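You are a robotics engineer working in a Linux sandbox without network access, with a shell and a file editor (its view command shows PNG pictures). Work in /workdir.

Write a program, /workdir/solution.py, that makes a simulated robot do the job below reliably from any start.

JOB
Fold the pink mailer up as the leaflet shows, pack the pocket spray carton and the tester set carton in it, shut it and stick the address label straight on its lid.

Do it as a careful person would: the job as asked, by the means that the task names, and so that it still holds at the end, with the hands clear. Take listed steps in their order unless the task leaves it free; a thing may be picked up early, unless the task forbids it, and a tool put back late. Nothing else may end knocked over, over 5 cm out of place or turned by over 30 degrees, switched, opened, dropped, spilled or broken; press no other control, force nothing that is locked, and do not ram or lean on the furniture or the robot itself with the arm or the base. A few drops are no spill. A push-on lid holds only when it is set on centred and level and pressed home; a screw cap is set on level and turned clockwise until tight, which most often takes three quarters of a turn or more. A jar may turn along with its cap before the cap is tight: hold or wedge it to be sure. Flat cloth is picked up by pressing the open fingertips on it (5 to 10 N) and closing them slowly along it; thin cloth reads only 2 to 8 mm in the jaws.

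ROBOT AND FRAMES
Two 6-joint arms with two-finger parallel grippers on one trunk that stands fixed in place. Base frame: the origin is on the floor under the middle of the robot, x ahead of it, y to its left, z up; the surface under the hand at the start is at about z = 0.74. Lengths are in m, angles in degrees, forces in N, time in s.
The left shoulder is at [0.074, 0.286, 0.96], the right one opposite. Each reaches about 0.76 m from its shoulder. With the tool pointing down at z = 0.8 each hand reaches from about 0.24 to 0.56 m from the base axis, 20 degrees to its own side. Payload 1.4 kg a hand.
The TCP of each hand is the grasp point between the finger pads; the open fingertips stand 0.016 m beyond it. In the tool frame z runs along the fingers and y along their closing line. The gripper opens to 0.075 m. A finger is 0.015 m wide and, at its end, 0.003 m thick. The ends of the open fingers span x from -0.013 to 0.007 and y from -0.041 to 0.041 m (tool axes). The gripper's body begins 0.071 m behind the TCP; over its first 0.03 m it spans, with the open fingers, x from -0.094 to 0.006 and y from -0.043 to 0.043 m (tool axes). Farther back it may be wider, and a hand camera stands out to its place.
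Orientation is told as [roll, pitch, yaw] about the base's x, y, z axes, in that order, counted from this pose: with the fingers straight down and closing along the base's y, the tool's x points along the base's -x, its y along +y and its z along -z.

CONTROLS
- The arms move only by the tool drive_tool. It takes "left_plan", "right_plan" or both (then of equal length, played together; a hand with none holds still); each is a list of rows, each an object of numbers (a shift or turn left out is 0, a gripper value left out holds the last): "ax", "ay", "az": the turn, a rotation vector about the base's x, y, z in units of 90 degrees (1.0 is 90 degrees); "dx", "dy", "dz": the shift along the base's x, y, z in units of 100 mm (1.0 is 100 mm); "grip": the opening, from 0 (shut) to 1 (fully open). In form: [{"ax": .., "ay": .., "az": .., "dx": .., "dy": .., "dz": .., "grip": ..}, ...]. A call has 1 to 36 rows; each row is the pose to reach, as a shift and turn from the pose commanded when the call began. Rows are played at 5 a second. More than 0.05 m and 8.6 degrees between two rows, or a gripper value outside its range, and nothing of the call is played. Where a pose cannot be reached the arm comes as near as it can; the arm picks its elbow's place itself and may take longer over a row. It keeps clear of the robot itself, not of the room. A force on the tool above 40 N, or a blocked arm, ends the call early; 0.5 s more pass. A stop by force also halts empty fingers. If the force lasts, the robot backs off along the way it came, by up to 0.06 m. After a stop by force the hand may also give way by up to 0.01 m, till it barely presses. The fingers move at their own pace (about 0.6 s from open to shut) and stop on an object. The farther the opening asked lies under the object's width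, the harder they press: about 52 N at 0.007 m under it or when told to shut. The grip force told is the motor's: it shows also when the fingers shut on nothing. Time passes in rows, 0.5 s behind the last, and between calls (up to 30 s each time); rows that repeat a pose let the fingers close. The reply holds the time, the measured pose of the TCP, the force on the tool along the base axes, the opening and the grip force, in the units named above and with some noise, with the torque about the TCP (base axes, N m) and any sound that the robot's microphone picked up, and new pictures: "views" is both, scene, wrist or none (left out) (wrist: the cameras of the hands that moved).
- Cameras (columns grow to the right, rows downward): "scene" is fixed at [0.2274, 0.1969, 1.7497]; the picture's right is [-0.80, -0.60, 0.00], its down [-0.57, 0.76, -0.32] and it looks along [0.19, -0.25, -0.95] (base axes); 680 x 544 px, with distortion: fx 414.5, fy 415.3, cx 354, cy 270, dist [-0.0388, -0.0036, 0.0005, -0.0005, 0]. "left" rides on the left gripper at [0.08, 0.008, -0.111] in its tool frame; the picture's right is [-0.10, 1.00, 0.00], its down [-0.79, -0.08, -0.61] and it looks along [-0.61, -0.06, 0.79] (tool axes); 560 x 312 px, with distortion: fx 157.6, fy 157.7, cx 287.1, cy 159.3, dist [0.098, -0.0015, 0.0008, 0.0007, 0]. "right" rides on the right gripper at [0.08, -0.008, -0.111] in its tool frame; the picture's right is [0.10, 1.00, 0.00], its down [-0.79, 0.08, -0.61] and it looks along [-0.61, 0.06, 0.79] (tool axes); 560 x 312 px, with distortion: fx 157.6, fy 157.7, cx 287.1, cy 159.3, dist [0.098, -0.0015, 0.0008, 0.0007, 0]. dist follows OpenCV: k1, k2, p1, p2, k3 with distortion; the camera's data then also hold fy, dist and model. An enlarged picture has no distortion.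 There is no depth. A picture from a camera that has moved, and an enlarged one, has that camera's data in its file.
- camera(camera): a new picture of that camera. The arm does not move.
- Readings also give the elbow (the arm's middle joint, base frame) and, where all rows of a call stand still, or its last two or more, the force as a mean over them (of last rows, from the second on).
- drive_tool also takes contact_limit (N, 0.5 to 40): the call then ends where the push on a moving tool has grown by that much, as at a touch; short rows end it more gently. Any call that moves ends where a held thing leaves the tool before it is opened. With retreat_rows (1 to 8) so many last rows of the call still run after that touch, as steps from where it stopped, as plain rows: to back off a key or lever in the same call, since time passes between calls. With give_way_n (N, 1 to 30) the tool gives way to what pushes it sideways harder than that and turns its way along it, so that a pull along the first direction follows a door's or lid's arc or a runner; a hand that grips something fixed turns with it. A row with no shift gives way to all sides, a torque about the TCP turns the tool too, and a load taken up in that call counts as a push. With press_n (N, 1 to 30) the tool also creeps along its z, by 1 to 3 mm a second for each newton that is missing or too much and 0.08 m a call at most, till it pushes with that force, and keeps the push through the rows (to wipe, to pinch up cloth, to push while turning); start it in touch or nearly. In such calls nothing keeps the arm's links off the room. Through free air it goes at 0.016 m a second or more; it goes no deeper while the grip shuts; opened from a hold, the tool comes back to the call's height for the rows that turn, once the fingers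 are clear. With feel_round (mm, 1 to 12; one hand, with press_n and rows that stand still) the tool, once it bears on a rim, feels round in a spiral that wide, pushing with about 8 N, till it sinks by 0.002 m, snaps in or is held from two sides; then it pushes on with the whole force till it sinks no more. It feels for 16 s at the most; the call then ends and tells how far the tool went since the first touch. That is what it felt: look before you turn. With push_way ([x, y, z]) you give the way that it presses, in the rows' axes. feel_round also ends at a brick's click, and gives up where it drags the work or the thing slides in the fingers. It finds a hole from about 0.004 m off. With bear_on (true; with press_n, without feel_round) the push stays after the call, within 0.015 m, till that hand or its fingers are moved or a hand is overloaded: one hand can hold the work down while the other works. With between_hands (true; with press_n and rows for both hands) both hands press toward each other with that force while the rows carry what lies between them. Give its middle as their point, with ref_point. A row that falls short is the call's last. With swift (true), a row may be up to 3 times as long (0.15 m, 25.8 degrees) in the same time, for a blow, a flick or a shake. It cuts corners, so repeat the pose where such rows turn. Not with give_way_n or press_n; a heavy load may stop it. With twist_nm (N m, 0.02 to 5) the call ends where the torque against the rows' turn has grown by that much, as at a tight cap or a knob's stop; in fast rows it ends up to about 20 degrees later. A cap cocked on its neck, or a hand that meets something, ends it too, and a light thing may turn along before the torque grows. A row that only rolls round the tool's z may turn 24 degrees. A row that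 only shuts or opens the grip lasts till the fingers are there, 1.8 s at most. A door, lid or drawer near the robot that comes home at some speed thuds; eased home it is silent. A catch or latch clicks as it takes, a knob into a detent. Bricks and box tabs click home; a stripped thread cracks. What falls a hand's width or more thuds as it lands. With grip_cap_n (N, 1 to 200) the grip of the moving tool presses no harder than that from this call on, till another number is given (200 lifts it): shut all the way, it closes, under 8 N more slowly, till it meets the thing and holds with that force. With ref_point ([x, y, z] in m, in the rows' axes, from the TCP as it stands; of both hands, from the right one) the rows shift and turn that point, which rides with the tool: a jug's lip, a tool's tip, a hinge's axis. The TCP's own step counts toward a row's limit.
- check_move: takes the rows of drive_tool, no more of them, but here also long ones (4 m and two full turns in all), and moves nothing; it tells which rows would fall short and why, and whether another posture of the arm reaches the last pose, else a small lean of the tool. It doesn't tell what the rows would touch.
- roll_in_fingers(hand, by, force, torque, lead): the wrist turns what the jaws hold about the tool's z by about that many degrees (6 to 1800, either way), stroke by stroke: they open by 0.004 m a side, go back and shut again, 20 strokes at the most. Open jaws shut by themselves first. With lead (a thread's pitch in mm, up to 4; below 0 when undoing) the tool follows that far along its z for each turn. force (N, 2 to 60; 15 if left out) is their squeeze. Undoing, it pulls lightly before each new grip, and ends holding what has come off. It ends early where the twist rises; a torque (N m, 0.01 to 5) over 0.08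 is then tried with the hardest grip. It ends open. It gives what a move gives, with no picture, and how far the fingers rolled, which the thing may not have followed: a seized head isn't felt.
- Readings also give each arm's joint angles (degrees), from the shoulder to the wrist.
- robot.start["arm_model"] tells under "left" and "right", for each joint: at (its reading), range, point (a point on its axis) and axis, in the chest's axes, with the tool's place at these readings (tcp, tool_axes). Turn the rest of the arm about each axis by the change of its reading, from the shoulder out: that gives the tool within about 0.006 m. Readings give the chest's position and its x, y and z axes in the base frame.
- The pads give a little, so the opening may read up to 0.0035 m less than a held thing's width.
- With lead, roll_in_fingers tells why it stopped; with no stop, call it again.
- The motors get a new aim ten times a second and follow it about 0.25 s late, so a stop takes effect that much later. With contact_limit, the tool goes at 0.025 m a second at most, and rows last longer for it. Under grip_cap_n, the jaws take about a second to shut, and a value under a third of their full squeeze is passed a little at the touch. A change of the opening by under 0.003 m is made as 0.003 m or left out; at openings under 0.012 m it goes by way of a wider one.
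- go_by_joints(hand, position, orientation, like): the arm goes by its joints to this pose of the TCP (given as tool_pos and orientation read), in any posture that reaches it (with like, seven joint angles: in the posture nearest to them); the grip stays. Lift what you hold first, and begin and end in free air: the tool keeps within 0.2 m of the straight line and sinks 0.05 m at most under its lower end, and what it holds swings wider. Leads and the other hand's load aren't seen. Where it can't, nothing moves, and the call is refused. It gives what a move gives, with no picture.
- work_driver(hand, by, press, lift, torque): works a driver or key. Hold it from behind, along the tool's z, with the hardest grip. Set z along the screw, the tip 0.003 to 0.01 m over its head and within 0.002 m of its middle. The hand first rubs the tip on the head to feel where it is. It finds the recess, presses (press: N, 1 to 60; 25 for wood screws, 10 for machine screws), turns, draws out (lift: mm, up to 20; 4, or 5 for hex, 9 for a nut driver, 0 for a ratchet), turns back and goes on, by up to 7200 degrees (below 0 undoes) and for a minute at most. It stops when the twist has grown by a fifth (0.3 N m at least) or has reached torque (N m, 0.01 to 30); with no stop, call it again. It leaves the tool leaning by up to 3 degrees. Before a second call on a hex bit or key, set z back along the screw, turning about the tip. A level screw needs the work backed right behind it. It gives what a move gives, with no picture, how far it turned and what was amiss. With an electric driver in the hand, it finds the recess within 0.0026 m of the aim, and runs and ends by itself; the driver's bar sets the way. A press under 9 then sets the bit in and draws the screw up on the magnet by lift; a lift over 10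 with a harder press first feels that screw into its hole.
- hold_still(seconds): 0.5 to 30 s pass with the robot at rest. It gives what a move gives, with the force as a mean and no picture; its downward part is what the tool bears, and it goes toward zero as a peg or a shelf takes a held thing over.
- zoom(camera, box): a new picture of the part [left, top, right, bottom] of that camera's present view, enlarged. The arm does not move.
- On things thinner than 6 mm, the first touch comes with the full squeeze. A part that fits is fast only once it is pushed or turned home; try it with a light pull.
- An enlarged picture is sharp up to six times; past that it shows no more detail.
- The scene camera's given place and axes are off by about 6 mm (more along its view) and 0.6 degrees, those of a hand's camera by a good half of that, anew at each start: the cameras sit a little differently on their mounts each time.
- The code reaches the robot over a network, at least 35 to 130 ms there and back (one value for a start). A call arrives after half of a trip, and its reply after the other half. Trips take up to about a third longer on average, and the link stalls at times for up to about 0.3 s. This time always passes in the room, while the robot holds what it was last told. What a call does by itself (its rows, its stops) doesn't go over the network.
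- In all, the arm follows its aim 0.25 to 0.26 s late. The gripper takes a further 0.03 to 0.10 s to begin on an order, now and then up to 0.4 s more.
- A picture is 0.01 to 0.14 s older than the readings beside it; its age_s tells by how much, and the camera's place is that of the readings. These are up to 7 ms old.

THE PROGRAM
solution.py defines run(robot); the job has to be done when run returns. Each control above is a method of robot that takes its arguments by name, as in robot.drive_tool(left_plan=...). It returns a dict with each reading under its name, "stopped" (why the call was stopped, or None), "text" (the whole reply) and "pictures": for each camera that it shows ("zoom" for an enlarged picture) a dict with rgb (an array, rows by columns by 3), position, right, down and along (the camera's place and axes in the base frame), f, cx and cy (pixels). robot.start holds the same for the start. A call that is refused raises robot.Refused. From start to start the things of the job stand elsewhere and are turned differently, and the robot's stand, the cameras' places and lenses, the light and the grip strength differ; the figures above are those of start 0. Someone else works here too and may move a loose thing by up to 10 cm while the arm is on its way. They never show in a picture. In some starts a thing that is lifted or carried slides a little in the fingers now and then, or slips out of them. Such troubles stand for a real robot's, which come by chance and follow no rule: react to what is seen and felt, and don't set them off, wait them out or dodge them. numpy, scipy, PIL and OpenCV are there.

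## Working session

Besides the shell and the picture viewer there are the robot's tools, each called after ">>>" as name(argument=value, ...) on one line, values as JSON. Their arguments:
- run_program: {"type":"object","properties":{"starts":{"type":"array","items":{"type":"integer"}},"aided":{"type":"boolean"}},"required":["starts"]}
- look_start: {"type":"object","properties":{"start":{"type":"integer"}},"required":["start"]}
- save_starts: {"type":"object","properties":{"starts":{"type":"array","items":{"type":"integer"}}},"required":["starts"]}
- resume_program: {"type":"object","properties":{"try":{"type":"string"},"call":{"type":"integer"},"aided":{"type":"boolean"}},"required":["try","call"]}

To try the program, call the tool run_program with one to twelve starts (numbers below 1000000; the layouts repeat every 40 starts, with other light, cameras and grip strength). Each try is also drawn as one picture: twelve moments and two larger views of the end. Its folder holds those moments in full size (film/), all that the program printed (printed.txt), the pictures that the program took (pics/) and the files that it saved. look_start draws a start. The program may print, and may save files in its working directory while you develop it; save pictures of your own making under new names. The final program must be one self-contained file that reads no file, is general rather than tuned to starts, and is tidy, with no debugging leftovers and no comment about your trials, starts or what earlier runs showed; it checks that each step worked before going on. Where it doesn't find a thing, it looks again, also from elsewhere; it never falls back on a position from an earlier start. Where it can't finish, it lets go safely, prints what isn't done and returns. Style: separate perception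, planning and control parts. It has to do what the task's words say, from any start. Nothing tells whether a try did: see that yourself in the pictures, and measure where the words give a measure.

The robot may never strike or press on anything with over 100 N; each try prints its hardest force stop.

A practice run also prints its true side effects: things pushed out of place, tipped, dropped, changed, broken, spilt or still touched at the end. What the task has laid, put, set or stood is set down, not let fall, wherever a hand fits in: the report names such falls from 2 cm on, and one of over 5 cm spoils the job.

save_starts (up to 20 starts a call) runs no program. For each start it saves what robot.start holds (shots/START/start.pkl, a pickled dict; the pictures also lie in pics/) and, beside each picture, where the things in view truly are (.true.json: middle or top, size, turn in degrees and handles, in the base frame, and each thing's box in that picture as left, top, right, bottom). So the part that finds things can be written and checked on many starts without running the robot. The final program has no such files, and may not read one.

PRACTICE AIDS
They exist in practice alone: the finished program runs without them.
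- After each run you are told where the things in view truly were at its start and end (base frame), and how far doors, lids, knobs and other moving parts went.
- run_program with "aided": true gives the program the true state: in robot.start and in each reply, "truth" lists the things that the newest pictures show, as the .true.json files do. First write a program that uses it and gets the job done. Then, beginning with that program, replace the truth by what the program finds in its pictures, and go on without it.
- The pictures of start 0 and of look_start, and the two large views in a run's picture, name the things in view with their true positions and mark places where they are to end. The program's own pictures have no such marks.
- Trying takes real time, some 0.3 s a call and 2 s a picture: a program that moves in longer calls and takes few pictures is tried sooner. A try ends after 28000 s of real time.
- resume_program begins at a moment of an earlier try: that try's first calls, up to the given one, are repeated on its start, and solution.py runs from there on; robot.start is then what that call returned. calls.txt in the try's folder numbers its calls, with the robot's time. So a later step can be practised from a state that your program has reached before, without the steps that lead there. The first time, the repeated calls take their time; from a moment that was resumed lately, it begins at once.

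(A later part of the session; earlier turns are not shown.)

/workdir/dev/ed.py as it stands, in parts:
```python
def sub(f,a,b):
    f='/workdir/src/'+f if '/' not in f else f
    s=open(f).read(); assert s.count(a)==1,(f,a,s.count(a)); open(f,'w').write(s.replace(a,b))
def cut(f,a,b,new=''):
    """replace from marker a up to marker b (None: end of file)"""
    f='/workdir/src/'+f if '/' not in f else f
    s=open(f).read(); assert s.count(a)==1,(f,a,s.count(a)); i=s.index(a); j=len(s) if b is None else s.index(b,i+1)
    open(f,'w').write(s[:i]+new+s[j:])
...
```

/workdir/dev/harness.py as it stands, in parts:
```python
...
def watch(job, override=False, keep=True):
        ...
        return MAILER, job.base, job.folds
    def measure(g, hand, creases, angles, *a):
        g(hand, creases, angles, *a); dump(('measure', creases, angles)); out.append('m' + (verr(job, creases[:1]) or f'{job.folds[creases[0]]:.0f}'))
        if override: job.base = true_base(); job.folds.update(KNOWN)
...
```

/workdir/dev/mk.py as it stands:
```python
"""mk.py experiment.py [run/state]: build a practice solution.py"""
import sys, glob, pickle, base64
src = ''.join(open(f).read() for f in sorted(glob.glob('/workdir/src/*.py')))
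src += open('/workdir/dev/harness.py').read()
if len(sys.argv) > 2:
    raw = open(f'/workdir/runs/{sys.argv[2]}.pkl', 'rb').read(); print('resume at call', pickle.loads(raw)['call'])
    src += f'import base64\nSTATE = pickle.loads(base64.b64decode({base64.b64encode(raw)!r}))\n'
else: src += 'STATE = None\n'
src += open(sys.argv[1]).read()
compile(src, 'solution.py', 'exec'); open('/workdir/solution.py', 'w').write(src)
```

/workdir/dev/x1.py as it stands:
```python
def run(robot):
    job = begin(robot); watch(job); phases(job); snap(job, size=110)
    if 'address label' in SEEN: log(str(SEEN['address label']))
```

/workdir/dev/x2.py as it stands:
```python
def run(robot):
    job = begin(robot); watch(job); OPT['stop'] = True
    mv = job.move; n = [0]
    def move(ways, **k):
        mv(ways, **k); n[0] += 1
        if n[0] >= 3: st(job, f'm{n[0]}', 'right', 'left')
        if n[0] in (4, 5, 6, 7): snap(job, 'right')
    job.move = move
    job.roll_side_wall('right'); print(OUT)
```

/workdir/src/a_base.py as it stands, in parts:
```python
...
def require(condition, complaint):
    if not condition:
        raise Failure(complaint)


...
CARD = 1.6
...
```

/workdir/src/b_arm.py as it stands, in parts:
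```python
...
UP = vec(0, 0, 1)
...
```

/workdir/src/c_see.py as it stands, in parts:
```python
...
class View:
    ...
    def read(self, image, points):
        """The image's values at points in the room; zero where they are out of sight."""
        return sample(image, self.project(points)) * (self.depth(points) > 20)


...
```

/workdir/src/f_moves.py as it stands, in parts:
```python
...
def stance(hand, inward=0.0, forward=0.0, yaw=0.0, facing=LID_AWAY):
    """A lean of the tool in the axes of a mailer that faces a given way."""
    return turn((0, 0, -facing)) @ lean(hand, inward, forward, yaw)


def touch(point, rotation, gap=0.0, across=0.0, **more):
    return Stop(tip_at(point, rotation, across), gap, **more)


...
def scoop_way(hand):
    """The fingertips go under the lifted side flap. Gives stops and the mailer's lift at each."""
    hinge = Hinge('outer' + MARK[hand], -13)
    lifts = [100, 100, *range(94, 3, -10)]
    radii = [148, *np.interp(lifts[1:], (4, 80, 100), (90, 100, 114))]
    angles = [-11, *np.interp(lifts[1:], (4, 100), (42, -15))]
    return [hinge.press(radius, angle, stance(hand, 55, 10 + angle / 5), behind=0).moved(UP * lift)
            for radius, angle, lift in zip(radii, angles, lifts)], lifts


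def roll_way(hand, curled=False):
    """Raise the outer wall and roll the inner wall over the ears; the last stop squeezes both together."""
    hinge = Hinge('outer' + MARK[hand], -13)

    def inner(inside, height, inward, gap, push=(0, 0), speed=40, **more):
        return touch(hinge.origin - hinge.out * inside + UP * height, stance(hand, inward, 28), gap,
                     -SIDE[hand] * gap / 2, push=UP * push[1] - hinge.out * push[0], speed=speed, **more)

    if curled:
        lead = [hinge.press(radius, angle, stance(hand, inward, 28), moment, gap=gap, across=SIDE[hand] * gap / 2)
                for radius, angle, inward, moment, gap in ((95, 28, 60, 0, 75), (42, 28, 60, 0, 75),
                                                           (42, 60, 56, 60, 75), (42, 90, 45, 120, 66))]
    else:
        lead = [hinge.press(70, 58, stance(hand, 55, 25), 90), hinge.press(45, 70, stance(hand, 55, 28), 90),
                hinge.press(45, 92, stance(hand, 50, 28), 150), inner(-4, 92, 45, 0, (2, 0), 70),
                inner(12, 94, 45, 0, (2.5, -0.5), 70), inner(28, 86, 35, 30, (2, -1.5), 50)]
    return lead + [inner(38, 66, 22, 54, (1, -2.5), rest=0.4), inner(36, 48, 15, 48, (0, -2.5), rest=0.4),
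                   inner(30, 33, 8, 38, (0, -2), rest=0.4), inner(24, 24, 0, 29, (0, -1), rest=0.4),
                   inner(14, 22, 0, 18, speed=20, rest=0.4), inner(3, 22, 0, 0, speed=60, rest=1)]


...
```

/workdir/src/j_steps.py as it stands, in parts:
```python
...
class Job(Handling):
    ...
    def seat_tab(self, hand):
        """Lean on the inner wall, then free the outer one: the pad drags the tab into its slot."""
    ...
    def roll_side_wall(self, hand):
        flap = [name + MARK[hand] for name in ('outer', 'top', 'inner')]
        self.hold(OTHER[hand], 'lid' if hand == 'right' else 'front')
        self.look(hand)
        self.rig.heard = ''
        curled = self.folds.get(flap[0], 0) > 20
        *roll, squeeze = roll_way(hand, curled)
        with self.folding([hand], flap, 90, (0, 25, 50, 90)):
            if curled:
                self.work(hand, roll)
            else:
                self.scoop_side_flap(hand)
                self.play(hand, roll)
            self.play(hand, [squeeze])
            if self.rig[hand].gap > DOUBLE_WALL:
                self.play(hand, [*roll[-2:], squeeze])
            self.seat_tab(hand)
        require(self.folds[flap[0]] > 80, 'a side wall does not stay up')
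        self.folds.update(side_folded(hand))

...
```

>>> resume_program(try="086_start2", call=284, aided=true)

```text
start 2: the program crashed; ended at 688 s after 51 calls; force stops 0; side effects: order box lid is still touched; order box flap is still touched; picture: runs/090_start2/film.png
truly, at the start (base frame, m): pink mailer middle [0.455, -0.029, 0.741], turned -131.0 degrees; pocket spray carton middle [0.349, 0.158, 0.749], turned 20.0 degrees; pink mailer inside top [0.458, -0.031, 0.742], turned -131.0 degrees; tester set carton middle [0.463, 0.245, 0.748], turned -15.0 degrees; address label middle [0.382, -0.293, 0.815], turned -103.0 degrees; pink mailer front wall middle [0.394, 0.024, 0.741], turned to 0.0 degrees (shut 90.0, open 0.0); pink mailer left front ear middle [0.464, 0.104, 0.741], turned to -0.0 degrees (shut 90.0, open 0.0); pink mailer right front ear middle [0.325, -0.058, 0.741], turned to -0.0 degrees (shut 90.0, open 0.0); pink mailer right inner wall middle [0.337, -0.165, 0.741], turned to -0.0 degrees (shut 90.0, open 0.0); pink mailer right wall top middle [0.358, -0.141, 0.741], turned to -0.0 degrees (shut 90.0, open 0.0); pink mailer right outer wall middle [0.378, -0.117, 0.741], turned to -0.0 degrees (shut 90.0, open 0.0); pink mailer left outer wall middle [0.531, 0.06, 0.741], turned to -0.0 degrees (shut 90.0, open 0.0); pink mailer left wall top middle [0.551, 0.084, 0.741], turned to -0.0 degrees (shut 90.0, open 0.0); pink mailer right back ear middle [0.445, -0.161, 0.741], turned to 0.0 degrees (shut 90.0, open 0.0); pink mailer left inner wall middle [0.572, 0.108, 0.741], turned to -0.0 degrees (shut 90.0, open 0.0); label feeder middle [0.424, -0.303, 0.777], turned -103.0 degrees
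truly, at the end (base frame, m): pink mailer middle [0.419, 0.115, 0.741], turned -88.0 degrees; pocket spray carton middle [0.326, 0.259, 0.749], turned 90.0 degrees; pink mailer inside top [0.423, 0.115, 0.742], turned -88.0 degrees; tester set carton middle [0.626, 0.253, 0.748], turned -61.0 degrees; address label middle [0.382, -0.293, 0.815], turned -103.0 degrees; pink mailer left lid wing middle [0.469, 0.215, 0.85], turned to 0.8 degrees (shut 90.0, open 0.0); pink mailer tuck flap middle [0.473, 0.117, 0.925], turned to 0.3 degrees (shut 90.0, open 0.0); pink mailer lid middle [0.473, 0.117, 0.85], turned to 1.6 degrees (shut 90.0, open 0.0); pink mailer right lid wing middle [0.476, 0.018, 0.85], turned to 0.3 degrees (shut 90.0, open 0.0); pink mailer right front ear middle [0.386, 0.024, 0.773], turned to 76.6 degrees (shut 90.0, open 0.0); pink mailer right inner wall middle [0.425, -0.047, 0.775], turned to 4.6 degrees (shut 90.0, open 0.0); pink mailer right back ear middle [0.452, 0.032, 0.77], turned to 89.5 degrees (shut 90.0, open 0.0); pink mailer right wall top middle [0.424, -0.032, 0.748], turned to 54.3 degrees (shut 90.0, open 0.0); pink mailer right outer wall middle [0.423, -0.002, 0.743], turned to 3.6 degrees (shut 90.0, open 0.0); pink mailer left back ear middle [0.468, 0.223, 0.769], turned to -0.8 degrees (shut 90.0, open 0.0); pink mailer back wall middle [0.471, 0.117, 0.771], turned to 88.1 degrees (shut 90.0, open 0.0)
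truly, parts that move: pink mailer front wall turns from 90 (shut) to 0 (open) degrees: 0 at the start, 0 to 142.1 on the way, 77.8 at the end; pink mailer left front ear turns from 90 (shut) to 0 (open) degrees: -0 at the start, -12.2 to 0.6 on the way, -0.8 at the end; pink mailer right front ear turns from 90 (shut) to 0 (open) degrees: -0 at the start, -12.2 to 159.8 on the way, 76.6 at the end; pink mailer right inner wall turns from 90 (shut) to 0 (open) degrees: -0 at the start, -0 to 16 on the way, 4.6 at the end; pink mailer right wall top turns from 90 (shut) to 0 (open) degrees: -0 at the start, -0.2 to 54.6 on the way, 54.3 at the end; pink mailer right outer wall turns from 90 (shut) to 0 (open) degrees: -0 at the start, -0.1 to 16.1 on the way, 3.6 at the end; pink mailer left outer wall turns from 90 (shut) to 0 (open) degrees: -0 at the start, -0 to 0.3 on the way, 0.1 at the end; pink mailer left wall top turns from 90 (shut) to 0 (open) degrees: -0 at the start, -0 to 0.2 on the way, 0.1 at the end
m3: r[232 -12 74] lag[0 -1 -1] F[1 0 0] g0 l[-49 54 235] lag[1 0 4] F[0 0 1] g2 box[4 4 83]y-0t18 B=71 L=-0
m4: r[201 -13 71] lag[-4 0 1] F[-2 0 -1] g0 l[-55 54 233] lag[6 -1 7] F[1 0 2] g2 box[-7 5 78]y1t19 o+=2
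m5: r[159 -7 69] lag[-5 -6 -4] F[-3 0 -2] g0 l[-63 58 143] lag[14 -4 0] F[2 -1 -1] g2 box[-16 8 4]y1t3 B=90 i+=16 o+=16 t+=34
m6: r[158 -7 69] lag[-5 -6 -4] F[-3 0 -2] g0 l[-63 59 143] lag[14 -6 -4] F[3 -1 -7] g2 box[-15 8 3]y1t2 L=2 o+=15 t+=36
m7: r[82 -15 19] lag[0 2 4] F[1 -1 1] g18 l[-57 57 140] lag[8 -3 -1] F[1 -1 -6] g2 box[-7 5 2]y1t1 i+=5 o+=6 t+=55
m8: r[81 -15 19] lag[3 2 4] F[1 -1 1] g1 l[-54 57 139] lag[6 -3 0] F[1 -1 -6] g2 box[-3 5 1]y1t1 fe+=90
m9: r[81 -13 22] lag[0 -1 -3] F[7 3 -10] g1 l[-56 57 139] lag[7 -3 0] F[-2 -1 -13] g2 box[-2 4 0]y1 fe+=89
m10: r[100 -12 8] lag[-15 -2 9] F[7 0 -6] g15 l[-55 56 139] lag[7 -3 0] F[-2 0 -13] g2 box[0 4 0]y2 B=88 F=80 fe+=62 o+=2
m11: r[99 -14 7] lag[1 2 1] F[0 0 0] g15 l[-54 56 137] lag[5 -2 2] F[1 0 -6] g2 box[0 4 0]y2 fe+=70 o+=4
m12: r[99 -13 8] lag[0 1 0] F[0 0 0] g24 l[-54 56 137] lag[5 -2 2] F[1 0 -6] g2 box[0 3 0]y2 fe+=77
m13: r[97 -48 72] lag[-1 1 3] F[0 0 1] g24 l[-53 56 137] lag[5 -2 2] F[1 0 -5] g2 box[0 3 0]y2 F=78
m14: r[115 -21 115] lag[0 0 -2] F[0 0 -1] g75 l[-53 56 137] lag[5 -2 2] F[1 0 -5] g2 box[0 3 0]y2 
Traceback (most recent call last):
  File "solution.py", line 2697, in run
    job.roll_side_wall('right'); print(OUT)
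    ~~~~~~~~~~~~~~~~~~^^^^^^^^^
  File "solution.py", line 2371, in roll_side_wall
    require(self.folds[flap[0]] > 80, 'a side wall does not stay up')
    ~~~~~~~^^^^^^^^^^^^^^^^^^^^^^^^^^^^^^^^^^^^^^^^^^^^^^^^^^^^^^^^^^
  File "solution.py", line 30, in require
    raise Failure(complaint)
<run_path>.Failure: a side wall does not stay up
```

```bash
cd /workdir && cat > /tmp/e.py <<'EOF'
exec(open('/workdir/dev/ed.py').read())
cut('f_moves.py', "    lifts = [100, 100", "def roll_way", '''    lifts = [100, 100, *range(94, 3, -10)]
    reaches = [145, *np.interp(lifts[1:], (4, 44, 100), (67, 90, 103))]
    heights = np.interp(lifts, (4, 54, 74, 100), (64, 74, 72, 48))
    return [touch(hinge.origin + hinge.out * reach + UP * height, stance(hand, 55, 19 - lift / 8), speed=70)
            for reach, height, lift in zip(reaches, heights, lifts)], lifts


''')
sub('j_steps.py', """            self.seat_tab(hand)
""", """            require(self.rig[hand].gap > CARD * 2, 'the fingers missed the side wall')
            self.seat_tab(hand)
""")
EOF
python /tmp/e.py; sed -i 's/        if n\[0\] in (4, 5, 6, 7).*//; s/if n\[0\] >= 3:/if 3 <= n[0] <= 9:/' dev/x2.py; python dev/mk.py dev/x2.py 086_start2/s8; cat src/f_places.py | sed -n 1,125p
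```

```text
resume at call 284


# ============================================================== planning: places on the table

WALLS_UP = {'front': 86, 'back': 82}
BASE_CORNERS = PANELS['base'].outline
BEST_SPOT = vec(400, -10)
HANDY_SPOT = vec(380, 280)


def side_folded(hand):
    return {name + MARK[hand]: 90 for name in ('front ear', 'back ear', 'outer', 'top', 'inner')}


TRAY = {'front': 90, 'back': 90, **side_folded('right'), **side_folded('left')}
SHUT = {**TRAY, 'lid': 90, 'tuck': 90, 'wing+': 90, 'wing-': 90}


def thinned(balls, cell=16):
    return balls[np.unique(np.round(balls / cell), axis=0, return_index=True)[1]]


def shortfall(have, want, unit_of_cost):
    return (np.maximum(want - have, 0) / unit_of_cost) ** 2


def candidate_places(facing):
    return np.array([flat_pose(x, y, facing + yaw) for yaw in (0, -8, 8, -16, 16)
                     for x in range(315, 511, 15) for y in range(-180, 181, 15)])


class Stage:
    """The room that the mailer in one state and the hands' ways on it take up, in its axes."""

    def __init__(self, facing, folds, ways, carried=BASE_CORNERS):
        self.facing, self.carried, self.tools = facing, carried, {}
        card = MAILER.points('edge', np.eye(4), folds)
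        self.card, self.hands = thinned(np.c_[card, np.zeros(len(card))]), np.zeros((0, 4))
        for hand, way in ways.items():
            self.tools[hand] = np.array([stop.tool for stop in way])
            for stop in way:
                balls = np.vstack([GUARD_BALL, hand_balls(stop.gap)])
                self.hands = np.vstack([self.hands, np.c_[apply(stop.tool, balls[:, :3]), balls[:, 3]]])
        self.hands = thinned(self.hands[self.hands[:, 2] - self.hands[:, 3] < 135])
        low = self.hands[(self.hands[:, 3] < GUARD_BALL[3]) & (self.hands[:, 2] - self.hands[:, 3] < 90)]
        self.balls = np.vstack([self.card, low])

    @staticmethod
    def clearance(block, bases, balls):
        return (block.distance(apply(bases, balls[:, :3])) - balls[:, 3]).min(-1, initial=500)

    def costs(self, bases, table, places):
        """How ill each of a stack of poses suits the stage, by cause."""
        costs = {'edge': shortfall(table.inset(apply(bases, self.carried)).min(-1), 12, 4),
                 'back': shortfall(self.clearance(table, bases, self.card), 20, 5),
                 'trunk': shortfall(self.clearance(TRUNK, bases, self.hands), 28, 3)
                 + shortfall(self.clearance(TRUNK, bases, self.card), -15, 12)}
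        for hand, tools in self.tools.items():
            costs[hand] = shortfall(joint_room(hand, bases[:, None] @ tools).min(-1), 12, 2.5)
        for name, place in places.items():
            near = shortfall(self.clearance(thing_block(name, place), bases, self.balls), 22, 5)
            costs[name] = np.minimum(near, 14) if name in CARTONS else near
        return costs

    def rating(self, bases, table, places):
        """All costs together, with that of lying far from the middle or turned aside."""
        askew = wrap(np.degrees(np.arctan2(bases[:, 1, 0], bases[:, 0, 0])) - self.facing)
        return (sum(self.costs(bases, table, places).values()) + (askew / 8) ** 2
                + (np.linalg.norm(bases[:, :2, 3] - BEST_SPOT, axis=1) / 70) ** 2)

    def best_place(self, table, places):
        bases = candidate_places(self.facing)
        return bases[self.rating(bases, table, places).argmin()]

    def swept(self, bases):
        """The balls in the room that are low enough to meet a carton."""
        low = self.balls[self.balls[:, 2] - self.balls[:, 3] < 28]
        return thinned(np.c_[apply(bases, low[:, :3]).reshape(-1, 3), np.tile(low[:, 3], len(bases))], 10)


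def side_stage(hand):
    """One hand folds the ears and the double wall on its side while the other holds the mailer."""
    holder, (scoop, lifts) = OTHER[hand], scoop_way(hand)
    holds = pinch_way(holder, 'front', WALLS_UP) + pinch_way(holder, 'lid', WALLS_UP) * (hand == 'right')
    return Stage(LID_AWAY, {**WALLS_UP, **(side_folded('right') if hand == 'left' else {})}, {
        holder: holds + [holds[-1].moved(UP * lifts[0])],
        hand: ear_way(hand, 'front') + ear_way(hand, 'back') + scoop + roll_way(hand) + click_way(hand)})


def wall_stage():
    under, bend = front_wall_way()
    left = (sum(prise_way(), []) + back_wall_way() + pinch_way('left', 'lid', WALLS_UP)
            + tilt_way(WALLS_UP) + hold_down_way('left') + pinch_way('left', 'front', WALLS_UP))
    return Stage(LID_LEFT, {}, {'left': left, 'right': hold_down_way('right') + under + bend},
                 np.vstack([BASE_CORNERS * (0.8, 1, 1), (0, TUCK_END + 5, 0)]))


def lid_stage(hand, grip=None):
    """Both hands fold the wings, `hand` shuts the lid and the right one lays the label."""
    ways = {each: pinch_way(each, 'tuck', TRAY) + wing_way(each) for each in HANDS}
    ways[hand] += tuck_way(hand) + lid_way(hand, {'tuck': 42})
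    if grip:
        ways['right'] += [stop.placed(LABEL_SPOT) for stop in grip.lay_way()]
    return Stage(LID_AWAY, TRAY, ways)


def plan_label(table, label, bases):
    """The grip that best takes the label and lays it on the mailer at one of these poses.

    Gives the grips with their costs at each pose."""
    options = []
    for flip in (-1, 1):
        for askew in range(-60, 61, 15):
            def taking(slope):
                grip = LabelGrip(slope, askew, flip)
                tools = label @ np.array([stop.tool for stop in grip.take_way() + grip.peel_way()])
                trunk = Room('right', hand_balls(40), []).clearances(tools).min()
                return (shortfall(joint_room('right', tools).min(), 10, 2.5) + shortfall(trunk, 15, 4)
                        + ((slope - 58) / 8) ** 2 + (askew / 25) ** 2), slope

            cost, slope = min(map(taking, range(40, 76, 5)))
            options.append((cost, LabelGrip(slope, askew, flip)))
    rated = []
    for cost, grip in sorted(options, key=lambda option: option[0])[:8]:
        stage = Stage(LID_AWAY, SHUT, {'right': [stop.placed(LABEL_SPOT) for stop in grip.lay_way()]})
```

>>> resume_program(try="086_start2", call=284, aided=true)

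```text
start 2: the program ran to its end; ended at 689 s after 38 calls; force stops 0; side effects: order box lid is still touched; order box flap is still touched; picture: runs/091_start2/film.png
truly, at the start (base frame, m): pink mailer middle [0.455, -0.029, 0.741], turned -131.0 degrees; pocket spray carton middle [0.349, 0.158, 0.749], turned 20.0 degrees; pink mailer inside top [0.458, -0.031, 0.742], turned -131.0 degrees; tester set carton middle [0.463, 0.245, 0.748], turned -15.0 degrees; address label middle [0.382, -0.293, 0.815], turned -103.0 degrees; pink mailer front wall middle [0.394, 0.024, 0.741], turned to 0.0 degrees (shut 90.0, open 0.0); pink mailer left front ear middle [0.464, 0.104, 0.741], turned to -0.0 degrees (shut 90.0, open 0.0); pink mailer right front ear middle [0.325, -0.058, 0.741], turned to -0.0 degrees (shut 90.0, open 0.0); pink mailer right inner wall middle [0.337, -0.165, 0.741], turned to -0.0 degrees (shut 90.0, open 0.0); pink mailer right wall top middle [0.358, -0.141, 0.741], turned to -0.0 degrees (shut 90.0, open 0.0); pink mailer right outer wall middle [0.378, -0.117, 0.741], turned to -0.0 degrees (shut 90.0, open 0.0); pink mailer left outer wall middle [0.531, 0.06, 0.741], turned to -0.0 degrees (shut 90.0, open 0.0); pink mailer left wall top middle [0.551, 0.084, 0.741], turned to -0.0 degrees (shut 90.0, open 0.0); pink mailer right back ear middle [0.445, -0.161, 0.741], turned to 0.0 degrees (shut 90.0, open 0.0); pink mailer left inner wall middle [0.572, 0.108, 0.741], turned to -0.0 degrees (shut 90.0, open 0.0); label feeder middle [0.424, -0.303, 0.777], turned -103.0 degrees
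truly, at the end (base frame, m): pink mailer middle [0.414, 0.111, 0.741], turned -89.0 degrees; pocket spray carton middle [0.326, 0.259, 0.749], turned 90.0 degrees; pink mailer inside top [0.418, 0.111, 0.742], turned -89.0 degrees; tester set carton middle [0.626, 0.253, 0.748], turned -61.0 degrees; address label middle [0.382, -0.293, 0.815], turned -103.0 degrees; pink mailer left lid wing middle [0.467, 0.211, 0.85], turned to 0.8 degrees (shut 90.0, open 0.0); pink mailer tuck flap middle [0.471, 0.113, 0.925], turned to 0.2 degrees (shut 90.0, open 0.0); pink mailer lid middle [0.47, 0.113, 0.85], turned to 3.0 degrees (shut 90.0, open 0.0); pink mailer right wall top middle [0.416, 0.027, 0.8], turned to 77.5 degrees (shut 90.0, open 0.0); pink mailer right lid wing middle [0.472, 0.014, 0.85], turned to 0.3 degrees (shut 90.0, open 0.0); pink mailer right front ear middle [0.385, 0.026, 0.771], turned to 89.4 degrees (shut 90.0, open 0.0); pink mailer right outer wall middle [0.416, 0.024, 0.771], turned to 89.6 degrees (shut 90.0, open 0.0); pink mailer right inner wall middle [0.416, 0.03, 0.773], turned to 101.7 degrees (shut 90.0, open 0.0); pink mailer right back ear middle [0.447, 0.028, 0.77], turned to 89.4 degrees (shut 90.0, open 0.0); pink mailer left back ear middle [0.465, 0.219, 0.769], turned to -0.8 degrees (shut 90.0, open 0.0); pink mailer back wall middle [0.467, 0.113, 0.771], turned to 86.3 degrees (shut 90.0, open 0.0)
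truly, parts that move: pink mailer front wall turns from 90 (shut) to 0 (open) degrees: 0 at the start, 0 to 86.1 on the way, 84.6 at the end; pink mailer left front ear turns from 90 (shut) to 0 (open) degrees: -0 at the start, -0 to -0 on the way, -0 at the end; pink mailer right front ear turns from 90 (shut) to 0 (open) degrees: -0 at the start, -0 to 94.9 on the way, 89.4 at the end; pink mailer right inner wall turns from 90 (shut) to 0 (open) degrees: -0 at the start, -0 to 110.6 on the way, 101.7 at the end; pink mailer right wall top turns from 90 (shut) to 0 (open) degrees: -0 at the start, -0.2 to 79.8 on the way, 77.5 at the end; pink mailer right outer wall turns from 90 (shut) to 0 (open) degrees: -0 at the start, -0 to 90.3 on the way, 89.6 at the end; pink mailer left outer wall turns from 90 (shut) to 0 (open) degrees: -0 at the start, -0 to 0.1 on the way, 0.1 at the end; pink mailer left wall top turns from 90 (shut) to 0 (open) degrees: -0 at the start, -0 to -0 on the way, -0 at the end
m3: r[232 -12 50] lag[0 -1 -1] F[0 0 0] g0 l[-50 54 236] lag[2 0 4] F[0 0 1] g2 box[3 3 84]y-0t18 B=71 L=-0
m4: r[191 -13 50] lag[-1 0 -1] F[-1 0 0] g0 l[-50 53 236] lag[1 0 3] F[0 0 1] g2 box[3 3 84]y-0t18 
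m5: r[159 -12 63] lag[-5 -1 2] F[-2 0 -1] g0 l[-52 55 144] lag[3 -2 -1] F[1 0 -1] g2 box[0 4 4]y1t4 B=86 i+=7 o+=38 t+=8
m6: r[159 -12 63] lag[-5 -1 2] F[-2 0 -1] g0 l[-53 53 138] lag[4 1 1] F[1 0 -5] g2 box[0 -2 1]y1t1 B=89 L=2
m7: r[83 -14 22] lag[-1 1 1] F[0 0 0] g19 l[-51 53 138] lag[2 0 2] F[0 -1 -5] g2 box[1 -3 0]y1 B=87 fe+=89 i+=93 o+=89 t+=75
m8: r[86 -13 23] lag[-2 0 0] F[0 -1 0] g7 l[-51 53 138] lag[3 0 2] F[0 -1 -5] g2 box[1 -2 0]y1 i+=111 t+=70
m9: r[84 -10 25] lag[2 -3 -3] F[8 2 -10] g7 l[-52 54 139] lag[4 -1 0] F[-3 -1 -13] g2 box[1 -2 0]y1 
['r<-2,-1,0 fe+85/95>', '!!STOP@305(stopped in row 30 (right hand): the held thing left the tool; the comm)', 'm<-4,2,-1 o+90/90>']
```

```bash
cd /workdir && python dev/dry.py 2>&1 | tail -22 | cut -c1-150; sed -i 's/def measure(g, hand, creases/def measure(g, hand, creases/' dev/harness.py; python dev/mk.py dev/x1.py
```

```text
 0 te>(530,240,0)c54 ~x1(420,-60,0) ~(405,45,-90) ~(405,-15,-90) E12,12 lL60,0,-1(375,0,-90) 14s
 1 sp>(530,285,0)c28 ~x1(420,-30,-0) ~(405,30,-90)(405,30,-90) E12,10 rL60,-15,1(375,-90,-90)ri5 14s
 2 sp>(320,270,90)c50 te>(635,285,0)c48 ~x2(480,15,8) ~(420,120,-90) ~(405,0,-90) E12,10 lL60,0,-1(375,0,-90) 21s
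 3 ~x1(510,-75,0) sp>(635,105,120)c14 ~(405,30,-90)(405,30,-90) E5,10 lL60,0,-1(390,15,-90) 14s
 4 ~ba10x1(450,-135,-8)ba6,la8 ~(420,30,-90)(420,30,-90) E10,12 lL65,-45,1(360,-15,-82) 12s
 5 ~x2(450,-15,8)la8 sp>(245,315,90)c47 ~(390,180,-82) ~(375,-15,-98) E3,12 lL60,0,-1(375,0,-90) 17s
 6 sp>(260,270,0)c38 te>(590,255,60)c54 ~x1(420,-15,0) ~(405,90,-90)(405,90,-90) E10,10 lL60,15,-1(345,-30,-90) 22s
 7 ~x1(420,-60,0) ~(345,45,-74) ~(405,-15,-90) E12,12 lL60,0,-1(375,0,-90) 13s
 8 te>(545,300,120)c52 ~x1(435,-30,0) ~(435,75,-90)(435,75,-90) E12,12 lL60,-30,1(345,-30,-82) 17s
 9 sp>(590,300,120)c48 ~x1(435,45,8) ~(420,90,-82) ~(465,0,-90) E10,-2 lL60,-30,1(360,-15,-82) 15s
10 ~x2(480,-15,8) ~(345,90,-74)ed4 ~(405,-15,-90) E12,12 lL60,0,-1(375,0,-90) 13s
11 ~x1(420,-45,0)la12 ~(420,60,-82)la13(420,60,-82) E10,12 lL60,0,-1(375,0,-90) 10s
12 sp>(395,330,0)c32 ~x1(420,-30,0) ~(405,-15,-90)(405,-15,-90) E12,12 lL60,0,-1(390,15,-90) 17s
14 te>(500,315,120)c36 ~ba10x2(390,15,-0)ba10,tr34,le5,la13 ~ba31(405,150,-82) ~(405,-15,-90) E3,12 lL60,0,-1(375,0,-90) 16s
15 ~x1(435,-30,8)te9 ~(390,15,-74)ri7 ~(405,-15,-90) E12,12 lL60,0,-1(375,0,-90) 11s
16 sp>(305,315,30)c60 ~x1(420,-15,-0) ~(420,105,-90) ~(405,-15,-90) E12,12 lL60,0,-1(375,0,-90) 15s
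17 te>(515,270,0)c53 ~x2(435,-75,8)la5 ~(405,90,-90) ~(405,-45,-90) E12,12 lL60,0,-1(375,0,-90) 19s
18 ~x1(480,-45,0) sp>(275,240,90)c32 ~(405,105,-82) ~(465,60,-90) E12,10 lL70,0,-1(375,0,-90) 19s
19 ~x1(465,-30,8)la8 sp>(530,195,90)c59 ~(390,165,-82) ~(375,-15,-98) E12,12 lL60,0,-1(375,0,-90) 24s
```

>>> run_program(starts=[3,4,5,6], aided=true)

```text
start 3: the program ran to its end; ended at 984 s after 504 calls; force stops 0; side effects: none; picture: runs/092_start3/film.png
truly, at the start (base frame, m): pink mailer middle [0.496, -0.137, 0.741], turned -1.0 degrees; pocket spray carton middle [0.385, 0.206, 0.749], turned 97.0 degrees; pink mailer inside top [0.496, -0.133, 0.742], turned -1.0 degrees; tester set carton middle [0.631, 0.233, 0.748], turned -146.0 degrees; address label middle [0.431, -0.392, 0.815], turned -121.0 degrees; pink mailer left inner wall middle [0.316, -0.134, 0.741], turned to -0.0 degrees (shut 90.0, open 0.0); pink mailer left lid wing middle [0.4, 0.025, 0.741], turned to 0.0 degrees (shut 90.0, open 0.0); pink mailer left wall top middle [0.347, -0.135, 0.741], turned to -0.0 degrees (shut 90.0, open 0.0); pink mailer left outer wall middle [0.379, -0.135, 0.741], turned to -0.0 degrees (shut 90.0, open 0.0); pink mailer left back ear middle [0.39, -0.057, 0.741], turned to 0.0 degrees (shut 90.0, open 0.0); pink mailer left front ear middle [0.388, -0.214, 0.741], turned to -0.0 degrees (shut 90.0, open 0.0); pink mailer lid middle [0.498, 0.022, 0.741], turned to -0.0 degrees (shut 90.0, open 0.0); pink mailer tuck flap middle [0.499, 0.098, 0.741], turned to -0.0 degrees (shut 90.0, open 0.0); pink mailer front wall middle [0.494, -0.217, 0.741], turned to 0.0 degrees (shut 90.0, open 0.0); pink mailer back wall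 middle [0.497, -0.057, 0.741], turned to -0.0 degrees (shut 90.0, open 0.0); label feeder middle [0.468, -0.414, 0.777], turned -121.0 degrees
truly, at the end (base frame, m): pink mailer middle [0.462, 0.032, 0.741], turned -89.0 degrees; pocket spray carton middle [0.462, 0.027, 0.751], turned 91.0 degrees; pink mailer inside top [0.466, 0.032, 0.742], turned -89.0 degrees; tester set carton middle [0.458, 0.031, 0.769], turned 91.0 degrees; address label middle [0.431, -0.392, 0.815], turned -121.0 degrees; label feeder middle [0.468, -0.414, 0.777], turned -121.0 degrees
truly, parts that move: pink mailer left inner wall turns from 90 (shut) to 0 (open) degrees: -0 at the start, -0 to 109.5 on the way, 85.8 at the end; pink mailer left lid wing turns from 90 (shut) to 0 (open) degrees: 0 at the start, -0.1 to 163.2 on the way, 96.6 at the end; pink mailer left wall top turns from 90 (shut) to 0 (open) degrees: -0 at the start, -0 to 95.4 on the way, 93.4 at the end; pink mailer left outer wall turns from 90 (shut) to 0 (open) degrees: -0 at the start, -0 to 90.1 on the way, 89.6 at the end; pink mailer left back ear turns from 90 (shut) to 0 (open) degrees: 0 at the start, -7.1 to 150.5 on the way, 89.5 at the end; pink mailer left front ear turns from 90 (shut) to 0 (open) degrees: -0 at the start, -11 to 160.2 on the way, 89.5 at the end; pink mailer lid turns from 90 (shut) to 0 (open) degrees: -0 at the start, -3.8 to 87.3 on the way, 54.3 at the end; pink mailer tuck flap turns from 90 (shut) to 0 (open) degrees: -0 at the start, -0.3 to 67 on the way, 39.7 at the end
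FAIL shut_lid l: the lid does not stay shut l<-3,-2,1 T48/37> m<-3,-2,0 L56/54 w+90/102 T69/45> L=54 T=45
FAIL shut_lid l: the lid does not stay shut CLEAR@454(the lid does not stay shut) l<-2,-4,0> m<-3,-3,0 L54/54 w+92/102> T=40
FAIL shut_lid l: the lid does not stay shut CLEAR@474(the lid does not stay shut) l<-2,-3,0> m<-3,-3,1 L54/54 w+92/101> 
GAVE UP in step 22: the lid does not stay shut
END t=984 i+86 i-86 L54 T40 sp(5,-0,180)z11 te(1,-4,180)z29 la(423,-38,-32)z75

start 4: the program ran to its end; ended at 652 s after 362 calls; force stops 0; side effects: none; picture: runs/092_start4/film.png
truly, at the start (base frame, m): pink mailer middle [0.289, 0.006, 0.741], turned -83.0 degrees; pocket spray carton middle [0.242, 0.289, 0.749], turned -132.0 degrees; pink mailer inside top [0.293, 0.006, 0.742], turned -83.0 degrees; tester set carton middle [0.52, 0.275, 0.748], turned 1.0 degrees; address label middle [0.23, -0.312, 0.815], turned -67.0 degrees; pink mailer right outer wall middle [0.303, -0.11, 0.741], turned to -0.0 degrees (shut 90.0, open 0.0); pink mailer right wall top middle [0.307, -0.142, 0.741], turned to -0.0 degrees (shut 90.0, open 0.0); pink mailer left inner wall middle [0.266, 0.184, 0.741], turned to 0.0 degrees (shut 90.0, open 0.0); pink mailer right inner wall middle [0.311, -0.173, 0.741], turned to -0.0 degrees (shut 90.0, open 0.0); pink mailer right back ear middle [0.38, -0.09, 0.741], turned to 0.0 degrees (shut 90.0, open 0.0); pink mailer left wall top middle [0.27, 0.153, 0.741], turned to -0.0 degrees (shut 90.0, open 0.0); pink mailer right front ear middle [0.224, -0.11, 0.741], turned to -0.0 degrees (shut 90.0, open 0.0); pink mailer left back ear middle [0.354, 0.121, 0.741], turned to 0.0 degrees (shut 90.0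, open 0.0); pink mailer left outer wall middle [0.274, 0.121, 0.741], turned to -0.0 degrees (shut 90.0, open 0.0); pink mailer back wall middle [0.369, 0.016, 0.741], turned to -0.0 degrees (shut 90.0, open 0.0); pink mailer left lid wing middle [0.436, 0.124, 0.741], turned to 0.0 degrees (shut 90.0, open 0.0)
truly, at the end (base frame, m): pink mailer middle [0.375, 0.018, 0.741], turned -89.0 degrees; pocket spray carton middle [0.242, 0.289, 0.749], turned -132.0 degrees; pink mailer inside top [0.379, 0.018, 0.742], turned -89.0 degrees; tester set carton middle [0.52, 0.275, 0.748], turned 1.0 degrees; address label middle [0.23, -0.312, 0.815], turned -67.0 degrees; label feeder middle [0.27, -0.295, 0.777], turned -67.0 degrees; pink mailer left inner wall middle [0.371, 0.198, 0.741], turned to -0.0 degrees (shut 90.0, open 0.0); pink mailer left wall top middle [0.371, 0.167, 0.741], turned to -0.0 degrees (shut 90.0, open 0.0); pink mailer left front ear middle [0.317, 0.123, 0.769], turned to -1.1 degrees (shut 90.0, open 0.0); pink mailer left lid wing middle [0.441, 0.119, 0.849], turned to 0.0 degrees (shut 90.0, open 0.0); pink mailer right wall top middle [0.378, -0.106, 0.79], turned to 16.1 degrees (shut 90.0, open 0.0); pink mailer left outer wall middle [0.372, 0.135, 0.741], turned to 0.0 degrees (shut 90.0, open 0.0); pink mailer right inner wall middle [0.378, -0.084, 0.809], turned to 76.3 degrees (shut 90.0, open 0.0); pink mailer left back ear middle [0.43, 0.126, 0.768], turned to -0.8 degrees (shut 90.0, open 0.0)
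truly, parts that move: pink mailer right outer wall turns from 90 (shut) to 0 (open) degrees: -0 at the start, -0.1 to 92 on the way, 51.6 at the end; pink mailer right wall top turns from 90 (shut) to 0 (open) degrees: -0 at the start, -10.1 to 61.1 on the way, 16.1 at the end; pink mailer left inner wall turns from 90 (shut) to 0 (open) degrees: 0 at the start, 0 to 0 on the way, -0 at the end; pink mailer right inner wall turns from 90 (shut) to 0 (open) degrees: -0 at the start, -0 to 131.6 on the way, 76.3 at the end; pink mailer right back ear turns from 90 (shut) to 0 (open) degrees: 0 at the start, -1 to 144.7 on the way, 85.5 at the end; pink mailer left wall top turns from 90 (shut) to 0 (open) degrees: -0 at the start, -0 to -0 on the way, -0 at the end; pink mailer right front ear turns from 90 (shut) to 0 (open) degrees: -0 at the start, -2.2 to 154.6 on the way, 88.8 at the end; pink mailer left back ear turns from 90 (shut) to 0 (open) degrees: 0 at the start, -1 to 0.3 on the way, -0.8 at the end
FAIL raise_back_wall: the back wall does not stand r<-4,-4,-0> l<-1,0,0> !(left hand short: row 11 (row 11: joint 4 at its end (1 is at the shoul) CLEAR@109(a hand was stopped on its way) !(left hand short: row 3 (row 3: joint 4 at its end (1 is at the shoulde) m<0,1,0 B24/22> B=22 L=14
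FAIL roll_side_wall r: a side wall does not stay up r<-1,-1,-0 F72/81 fe+80/92> m<0,-0,0 fe+80/89 o+50/49 i+50/70> B=78 fe+=89 i+=70 L=12 o+=49 t+=36
FAIL roll_side_wall r: a side wall does not stay up CLEAR@282(a side wall does not stay up) l<-3,-4,0 fe+80/89 i+50/70> r<-1,-2,-0 fe+80/89 i+50/70> m<-1,12,-0 B89/76 fe+80/89 o+50/52 t+50/20 i+50/76> i+=76 o+=52 t+=20
FAIL roll_side_wall r: a side wall does not stay up CLEAR@316(a side wall does not stay up) l<-3,10,-0 B87/78 fe+80/89 t+50/20 i+50/76> r<-0,11,-0 B93/81 F73/81 fe+80/89 t+50/20 i+50/76> m<-0,10,-0 B88/76 fe+80/89 o+50/52 t+50/16 i+50/76> t+=16
GAVE UP in step 9: a side wall does not stay up
END t=652 B77 be+86 be--1 F81 fe--1 i+76 i--0 L8 o+52 o-0 t+16 t--0 T0 sp(-273,-128,-43)z9 te(-254,149,90)z8 la(327,-151,22)z75

start 5: the program ran to its end; ended at 775 s after 474 calls; force stops 0; side effects: none; picture: runs/092_start5/film.png
truly, at the start (base frame, m): pink mailer middle [0.341, 0.105, 0.741], turned 132.0 degrees; pocket spray carton middle [0.327, 0.306, 0.749], turned 28.0 degrees; pink mailer inside top [0.338, 0.103, 0.742], turned 132.0 degrees; tester set carton middle [0.528, 0.297, 0.748], turned -125.0 degrees; address label middle [0.356, -0.237, 0.815], turned -92.0 degrees; pink mailer left lid wing middle [0.287, -0.075, 0.741], turned to 0.0 degrees (shut 90.0, open 0.0); pink mailer lid middle [0.221, -0.001, 0.741], turned to -0.0 degrees (shut 90.0, open 0.0); pink mailer right front ear middle [0.329, 0.237, 0.741], turned to -0.0 degrees (shut 90.0, open 0.0); pink mailer left back ear middle [0.353, -0.027, 0.741], turned to 0.0 degrees (shut 90.0, open 0.0); pink mailer back wall middle [0.28, 0.052, 0.741], turned to -0.0 degrees (shut 90.0, open 0.0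); pink mailer tuck flap middle [0.165, -0.052, 0.741], turned to -0.0 degrees (shut 90.0, open 0.0); pink mailer right wall top middle [0.242, 0.216, 0.741], turned to -0.0 degrees (shut 90.0, open 0.0); pink mailer right inner wall middle [0.221, 0.239, 0.741], turned to -0.0 degrees (shut 90.0, open 0.0); pink mailer right outer wall middle [0.263, 0.192, 0.741], turned to -0.0 degrees (shut 90.0, open 0.0); pink mailer left outer wall middle [0.418, 0.018, 0.741], turned to -0.0 degrees (shut 90.0, open 0.0); pink mailer front wall middle [0.4, 0.159, 0.741], turned to 0.0 degrees (shut 90.0, open 0.0)
truly, at the end (base frame, m): pink mailer middle [0.41, 0.057, 0.741], turned -91.0 degrees; pocket spray carton middle [0.252, 0.31, 0.749], turned 90.0 degrees; pink mailer inside top [0.414, 0.057, 0.742], turned -91.0 degrees; tester set carton middle [0.528, 0.297, 0.748], turned -125.0 degrees; address label middle [0.356, -0.237, 0.815], turned -92.0 degrees; label feeder middle [0.399, -0.238, 0.777], turned -92.0 degrees; pink mailer left lid wing middle [0.464, 0.155, 0.85], turned to -1.2 degrees (shut 90.0, open 0.0); pink mailer left wall top middle [0.411, 0.142, 0.8], turned to 93.8 degrees (shut 90.0, open 0.0); pink mailer left front ear middle [0.382, 0.142, 0.769], turned to 89.4 degrees (shut 90.0, open 0.0); pink mailer left outer wall middle [0.411, 0.144, 0.771], turned to 89.5 degrees (shut 90.0, open 0.0); pink mailer left inner wall middle [0.411, 0.138, 0.771], turned to 85.5 degrees (shut 90.0, open 0.0)
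truly, parts that move: pink mailer left lid wing turns from 90 (shut) to 0 (open) degrees: 0 at the start, -1.3 to 0.2 on the way, -1.2 at the end; pink mailer lid turns from 90 (shut) to 0 (open) degrees: -0 at the start, -5.9 to 9.7 on the way, 0.1 at the end; pink mailer right front ear turns from 90 (shut) to 0 (open) degrees: -0 at the start, -12.6 to 154.9 on the way, 89.4 at the end; pink mailer left back ear turns from 90 (shut) to 0 (open) degrees: 0 at the start, -6.8 to 156.5 on the way, 89.4 at the end; pink mailer back wall turns from 90 (shut) to 0 (open) degrees: -0 at the start, -0.2 to 139.4 on the way, 89.4 at the end; pink mailer tuck flap turns from 90 (shut) to 0 (open) degrees: -0 at the start, -1.2 to 4.9 on the way, 0.1 at the end; pink mailer right wall top turns from 90 (shut) to 0 (open) degrees: -0 at the start, -0 to 93.6 on the way, 93.2 at the end; pink mailer right inner wall turns from 90 (shut) to 0 (open) degrees: -0 at the start, -0 to 111.3 on the way, 86.1 at the end
FAIL put_aside spray: a hand was stopped on its way sp<3,3,-0> check(row 9: BO 0.002) check(row 12: the arm would meet the robot's b 0.002) !(left hand short: row 17 (row 17: BOdy; ) 
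FAIL put_aside spray: a hand was stopped on its way CLEAR@197(a hand was stopped on its way) check(row 8: BO 0.024) check(row 11: the arm would meet the robot's b 0.007) check(row 7: BO 0.02) check(row 10: the arm would meet the robot's b 0.031) !(left hand short: row 11 (row 11: BOdy; ) 
FAIL put_aside spray: a hand was stopped on its way CLEAR@215(a hand was stopped on its way) check(row 8: BO 0.023) check(row 11: the arm would meet the robot's b 0.007) check(row 7: BO 0.02) check(row 9: BO 0.004) check(row 13: the arm would meet the robot's b 0.007) !(left hand short: row 10 (row 10: BOdy; ) 
FAIL bring l front: a hand was stopped on its way 
FAIL pack spray: a hand was stopped on its way l<-3,0,0> check(row 7: BO 0.024) check(row 8: BO 0.008) check(row 9: BO 0.024) check(row 11: the arm would meet the robot's b 0.018) check(row 9: BO 0.021) check(row 10: the arm would meet the robot's b 0.02) !(left hand short: row 8 (row 8: BOdy; sh) 
FAIL pack spray: a hand was stopped on its way CLEAR@400(a hand was stopped on its way) l<-3,0,0> check(row 7: BO 0.024) check(row 8: BO 0.01) check(row 9: BO 0.024) check(row 11: the arm would meet the robot's b 0.018) check(row 9: BO 0.021) check(row 11: the arm would meet the robot's b 0.021) !(left hand short: row 8 (row 8: BOdy; sh) 
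FAIL pack spray: a hand was stopped on its way CLEAR@422(a hand was stopped on its way) l<-3,-0,0> check(row 7: BO 0.026) check(row 8: BO 0.012) check(row 9: BO 0.026) check(row 11: the arm would meet the robot's b 0.019) check(row 8: BO 0.004) check(row 11: the arm would meet the robot's b 0.021) !(left hand short: row 9 (row 9: BOdy; sh) 
FAIL pack spray: a hand was stopped on its way CLEAR@444(a hand was stopped on its way) l<-3,0,0> check(row 7: BO 0.024) check(row 8: BO 0.01) check(row 9: BO 0.024) check(row 11: the arm would meet the robot's b 0.018) check(row 9: BO 0.02) check(row 11: the arm would meet the robot's b 0.021) !(left hand short: row 8 (row 8: BOdy; sh) 
GAVE UP in step 16: a hand was stopped on its way
END t=774 i-86 L0 T0 sp(-250,-162,-179)z9 te(-242,114,-34)z8 la(295,-49,-1)z75

start 6: the program ran to its end; ended at 659 s after 353 calls; force stops 0; side effects: none; picture: runs/092_start6/film.png
truly, at the start (base frame, m): pink mailer middle [0.34, 0.003, 0.741], turned -76.0 degrees; pocket spray carton middle [0.274, 0.252, 0.749], turned 51.0 degrees; pink mailer inside top [0.344, 0.004, 0.743], turned -76.0 degrees; tester set carton middle [0.448, 0.224, 0.748], turned 4.0 degrees; address label middle [0.449, -0.347, 0.815], turned -73.0 degrees; pink mailer left wall top middle [0.305, 0.147, 0.741], turned to 0.0 degrees (shut 90.0, open 0.0); pink mailer left inner wall middle [0.297, 0.177, 0.741], turned to 0.0 degrees (shut 90.0, open 0.0); pink mailer left outer wall middle [0.312, 0.116, 0.741], turned to -0.0 degrees (shut 90.0, open 0.0); pink mailer left front ear middle [0.238, 0.087, 0.741], turned to -0.0 degrees (shut 90.0, open 0.0); pink mailer left back ear middle [0.391, 0.125, 0.741], turned to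 0.0 degrees (shut 90.0, open 0.0); pink mailer right front ear middle [0.289, -0.12, 0.741], turned to 0.0 degrees (shut 90.0, open 0.0); pink mailer front wall middle [0.263, -0.017, 0.741], turned to 0.0 degrees (shut 90.0, open 0.0); pink mailer left lid wing middle [0.472, 0.137, 0.741], turned to 0.0 degrees (shut 90.0, open 0.0); pink mailer right outer wall middle [0.368, -0.111, 0.741], turned to 0.0 degrees (shut 90.0, open 0.0); pink mailer back wall middle [0.419, 0.022, 0.741], turned to -0.0 degrees (shut 90.0, open 0.0); pink mailer right wall top middle [0.376, -0.142, 0.741], turned to -0.0 degrees (shut 90.0, open 0.0)
truly, at the end (base frame, m): pink mailer middle [0.386, 0.091, 0.741], turned -90.0 degrees; pocket spray carton middle [0.253, 0.28, 0.749], turned -5.0 degrees; pink mailer inside top [0.39, 0.091, 0.742], turned -90.0 degrees; tester set carton middle [0.578, 0.274, 0.748], turned 0.0 degrees; address label middle [0.449, -0.347, 0.815], turned -73.0 degrees; pink mailer left inner wall middle [0.387, 0.271, 0.743], turned to 1.2 degrees (shut 90.0, open 0.0); label feeder middle [0.49, -0.335, 0.777], turned -73.0 degrees; pink mailer left front ear middle [0.329, 0.198, 0.768], turned to -0.6 degrees (shut 90.0, open 0.0); pink mailer left wall top middle [0.387, 0.24, 0.741], turned to 1.1 degrees (shut 90.0, open 0.0); pink mailer left lid wing middle [0.46, 0.19, 0.847], turned to 0.0 degrees (shut 90.0, open 0.0); pink mailer left outer wall middle [0.387, 0.208, 0.741], turned to 0.2 degrees (shut 90.0, open 0.0); pink mailer left back ear middle [0.447, 0.198, 0.767], turned to -0.6 degrees (shut 90.0, open 0.0); pink mailer tuck flap middle [0.466, 0.091, 0.922], turned to -0.2 degrees (shut 90.0, open 0.0); pink mailer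 front wall middle [0.329, 0.092, 0.769], turned to 77.3 degrees (shut 90.0, open 0.0); pink mailer lid middle [0.46, 0.091, 0.847], turned to 13.5 degrees (shut 90.0, open 0.0)
truly, parts that move: pink mailer left wall top turns from 90 (shut) to 0 (open) degrees: 0 at the start, -0.1 to 1.2 on the way, 1.1 at the end; pink mailer left inner wall turns from 90 (shut) to 0 (open) degrees: 0 at the start, 0 to 1.3 on the way, 1.2 at the end; pink mailer left outer wall turns from 90 (shut) to 0 (open) degrees: -0 at the start, -0 to 0.7 on the way, 0.2 at the end; pink mailer left front ear turns from 90 (shut) to 0 (open) degrees: -0 at the start, -6.7 to 0.7 on the way, -0.6 at the end; pink mailer left back ear turns from 90 (shut) to 0 (open) degrees: 0 at the start, -7.4 to 0.4 on the way, -0.6 at the end; pink mailer right front ear turns from 90 (shut) to 0 (open) degrees: 0 at the start, -6.7 to 168.4 on the way, 89.1 at the end; pink mailer front wall turns from 90 (shut) to 0 (open) degrees: 0 at the start, 0 to 139.4 on the way, 77.3 at the end; pink mailer left lid wing turns from 90 (shut) to 0 (open) degrees: 0 at the start, 0 to 0 on the way, 0 at the end
FAIL roll_side_wall r: a side wall does not stay up r<-5,-1,0> CLEAR@263(the fingers missed the side wall) m<-6,-2,-0 o+50/52 i+50/10> B=80 i+=10 o+=52 t+=46
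FAIL roll_side_wall r: a side wall does not stay up CLEAR@275(a side wall does not stay up) l<-1,-5,-1 i+50/10> r<-5,-2,-0 i+50/10> m<-14,25,1 B85/68 F92/83 o+50/52 t+50/9 i+50/69> B=68 be+=88 i+=69 L=22 t+=9
FAIL roll_side_wall r: a side wall does not stay up CLEAR@307(a side wall does not stay up) l<-1,-4,-1 F91/83 t+50/10 i+50/69> r<-4,13,3 B85/75 F95/82 t+50/10 i+50/69> m<-9,9,-0 B82/72 F102/77 o+50/55 t+50/19 i+50/74> B=72 F=77 fe+=89 i+=74 L=18 o+=55 t+=19
GAVE UP in step 9: a side wall does not stay up
END t=659 B72 be--1 F77 fe--1 i+74 i-1 L14 o+55 o-0 t+19 t-1 T-0 sp(-189,-133,85)z9 te(-183,192,90)z8 la(438,63,17)z75
```

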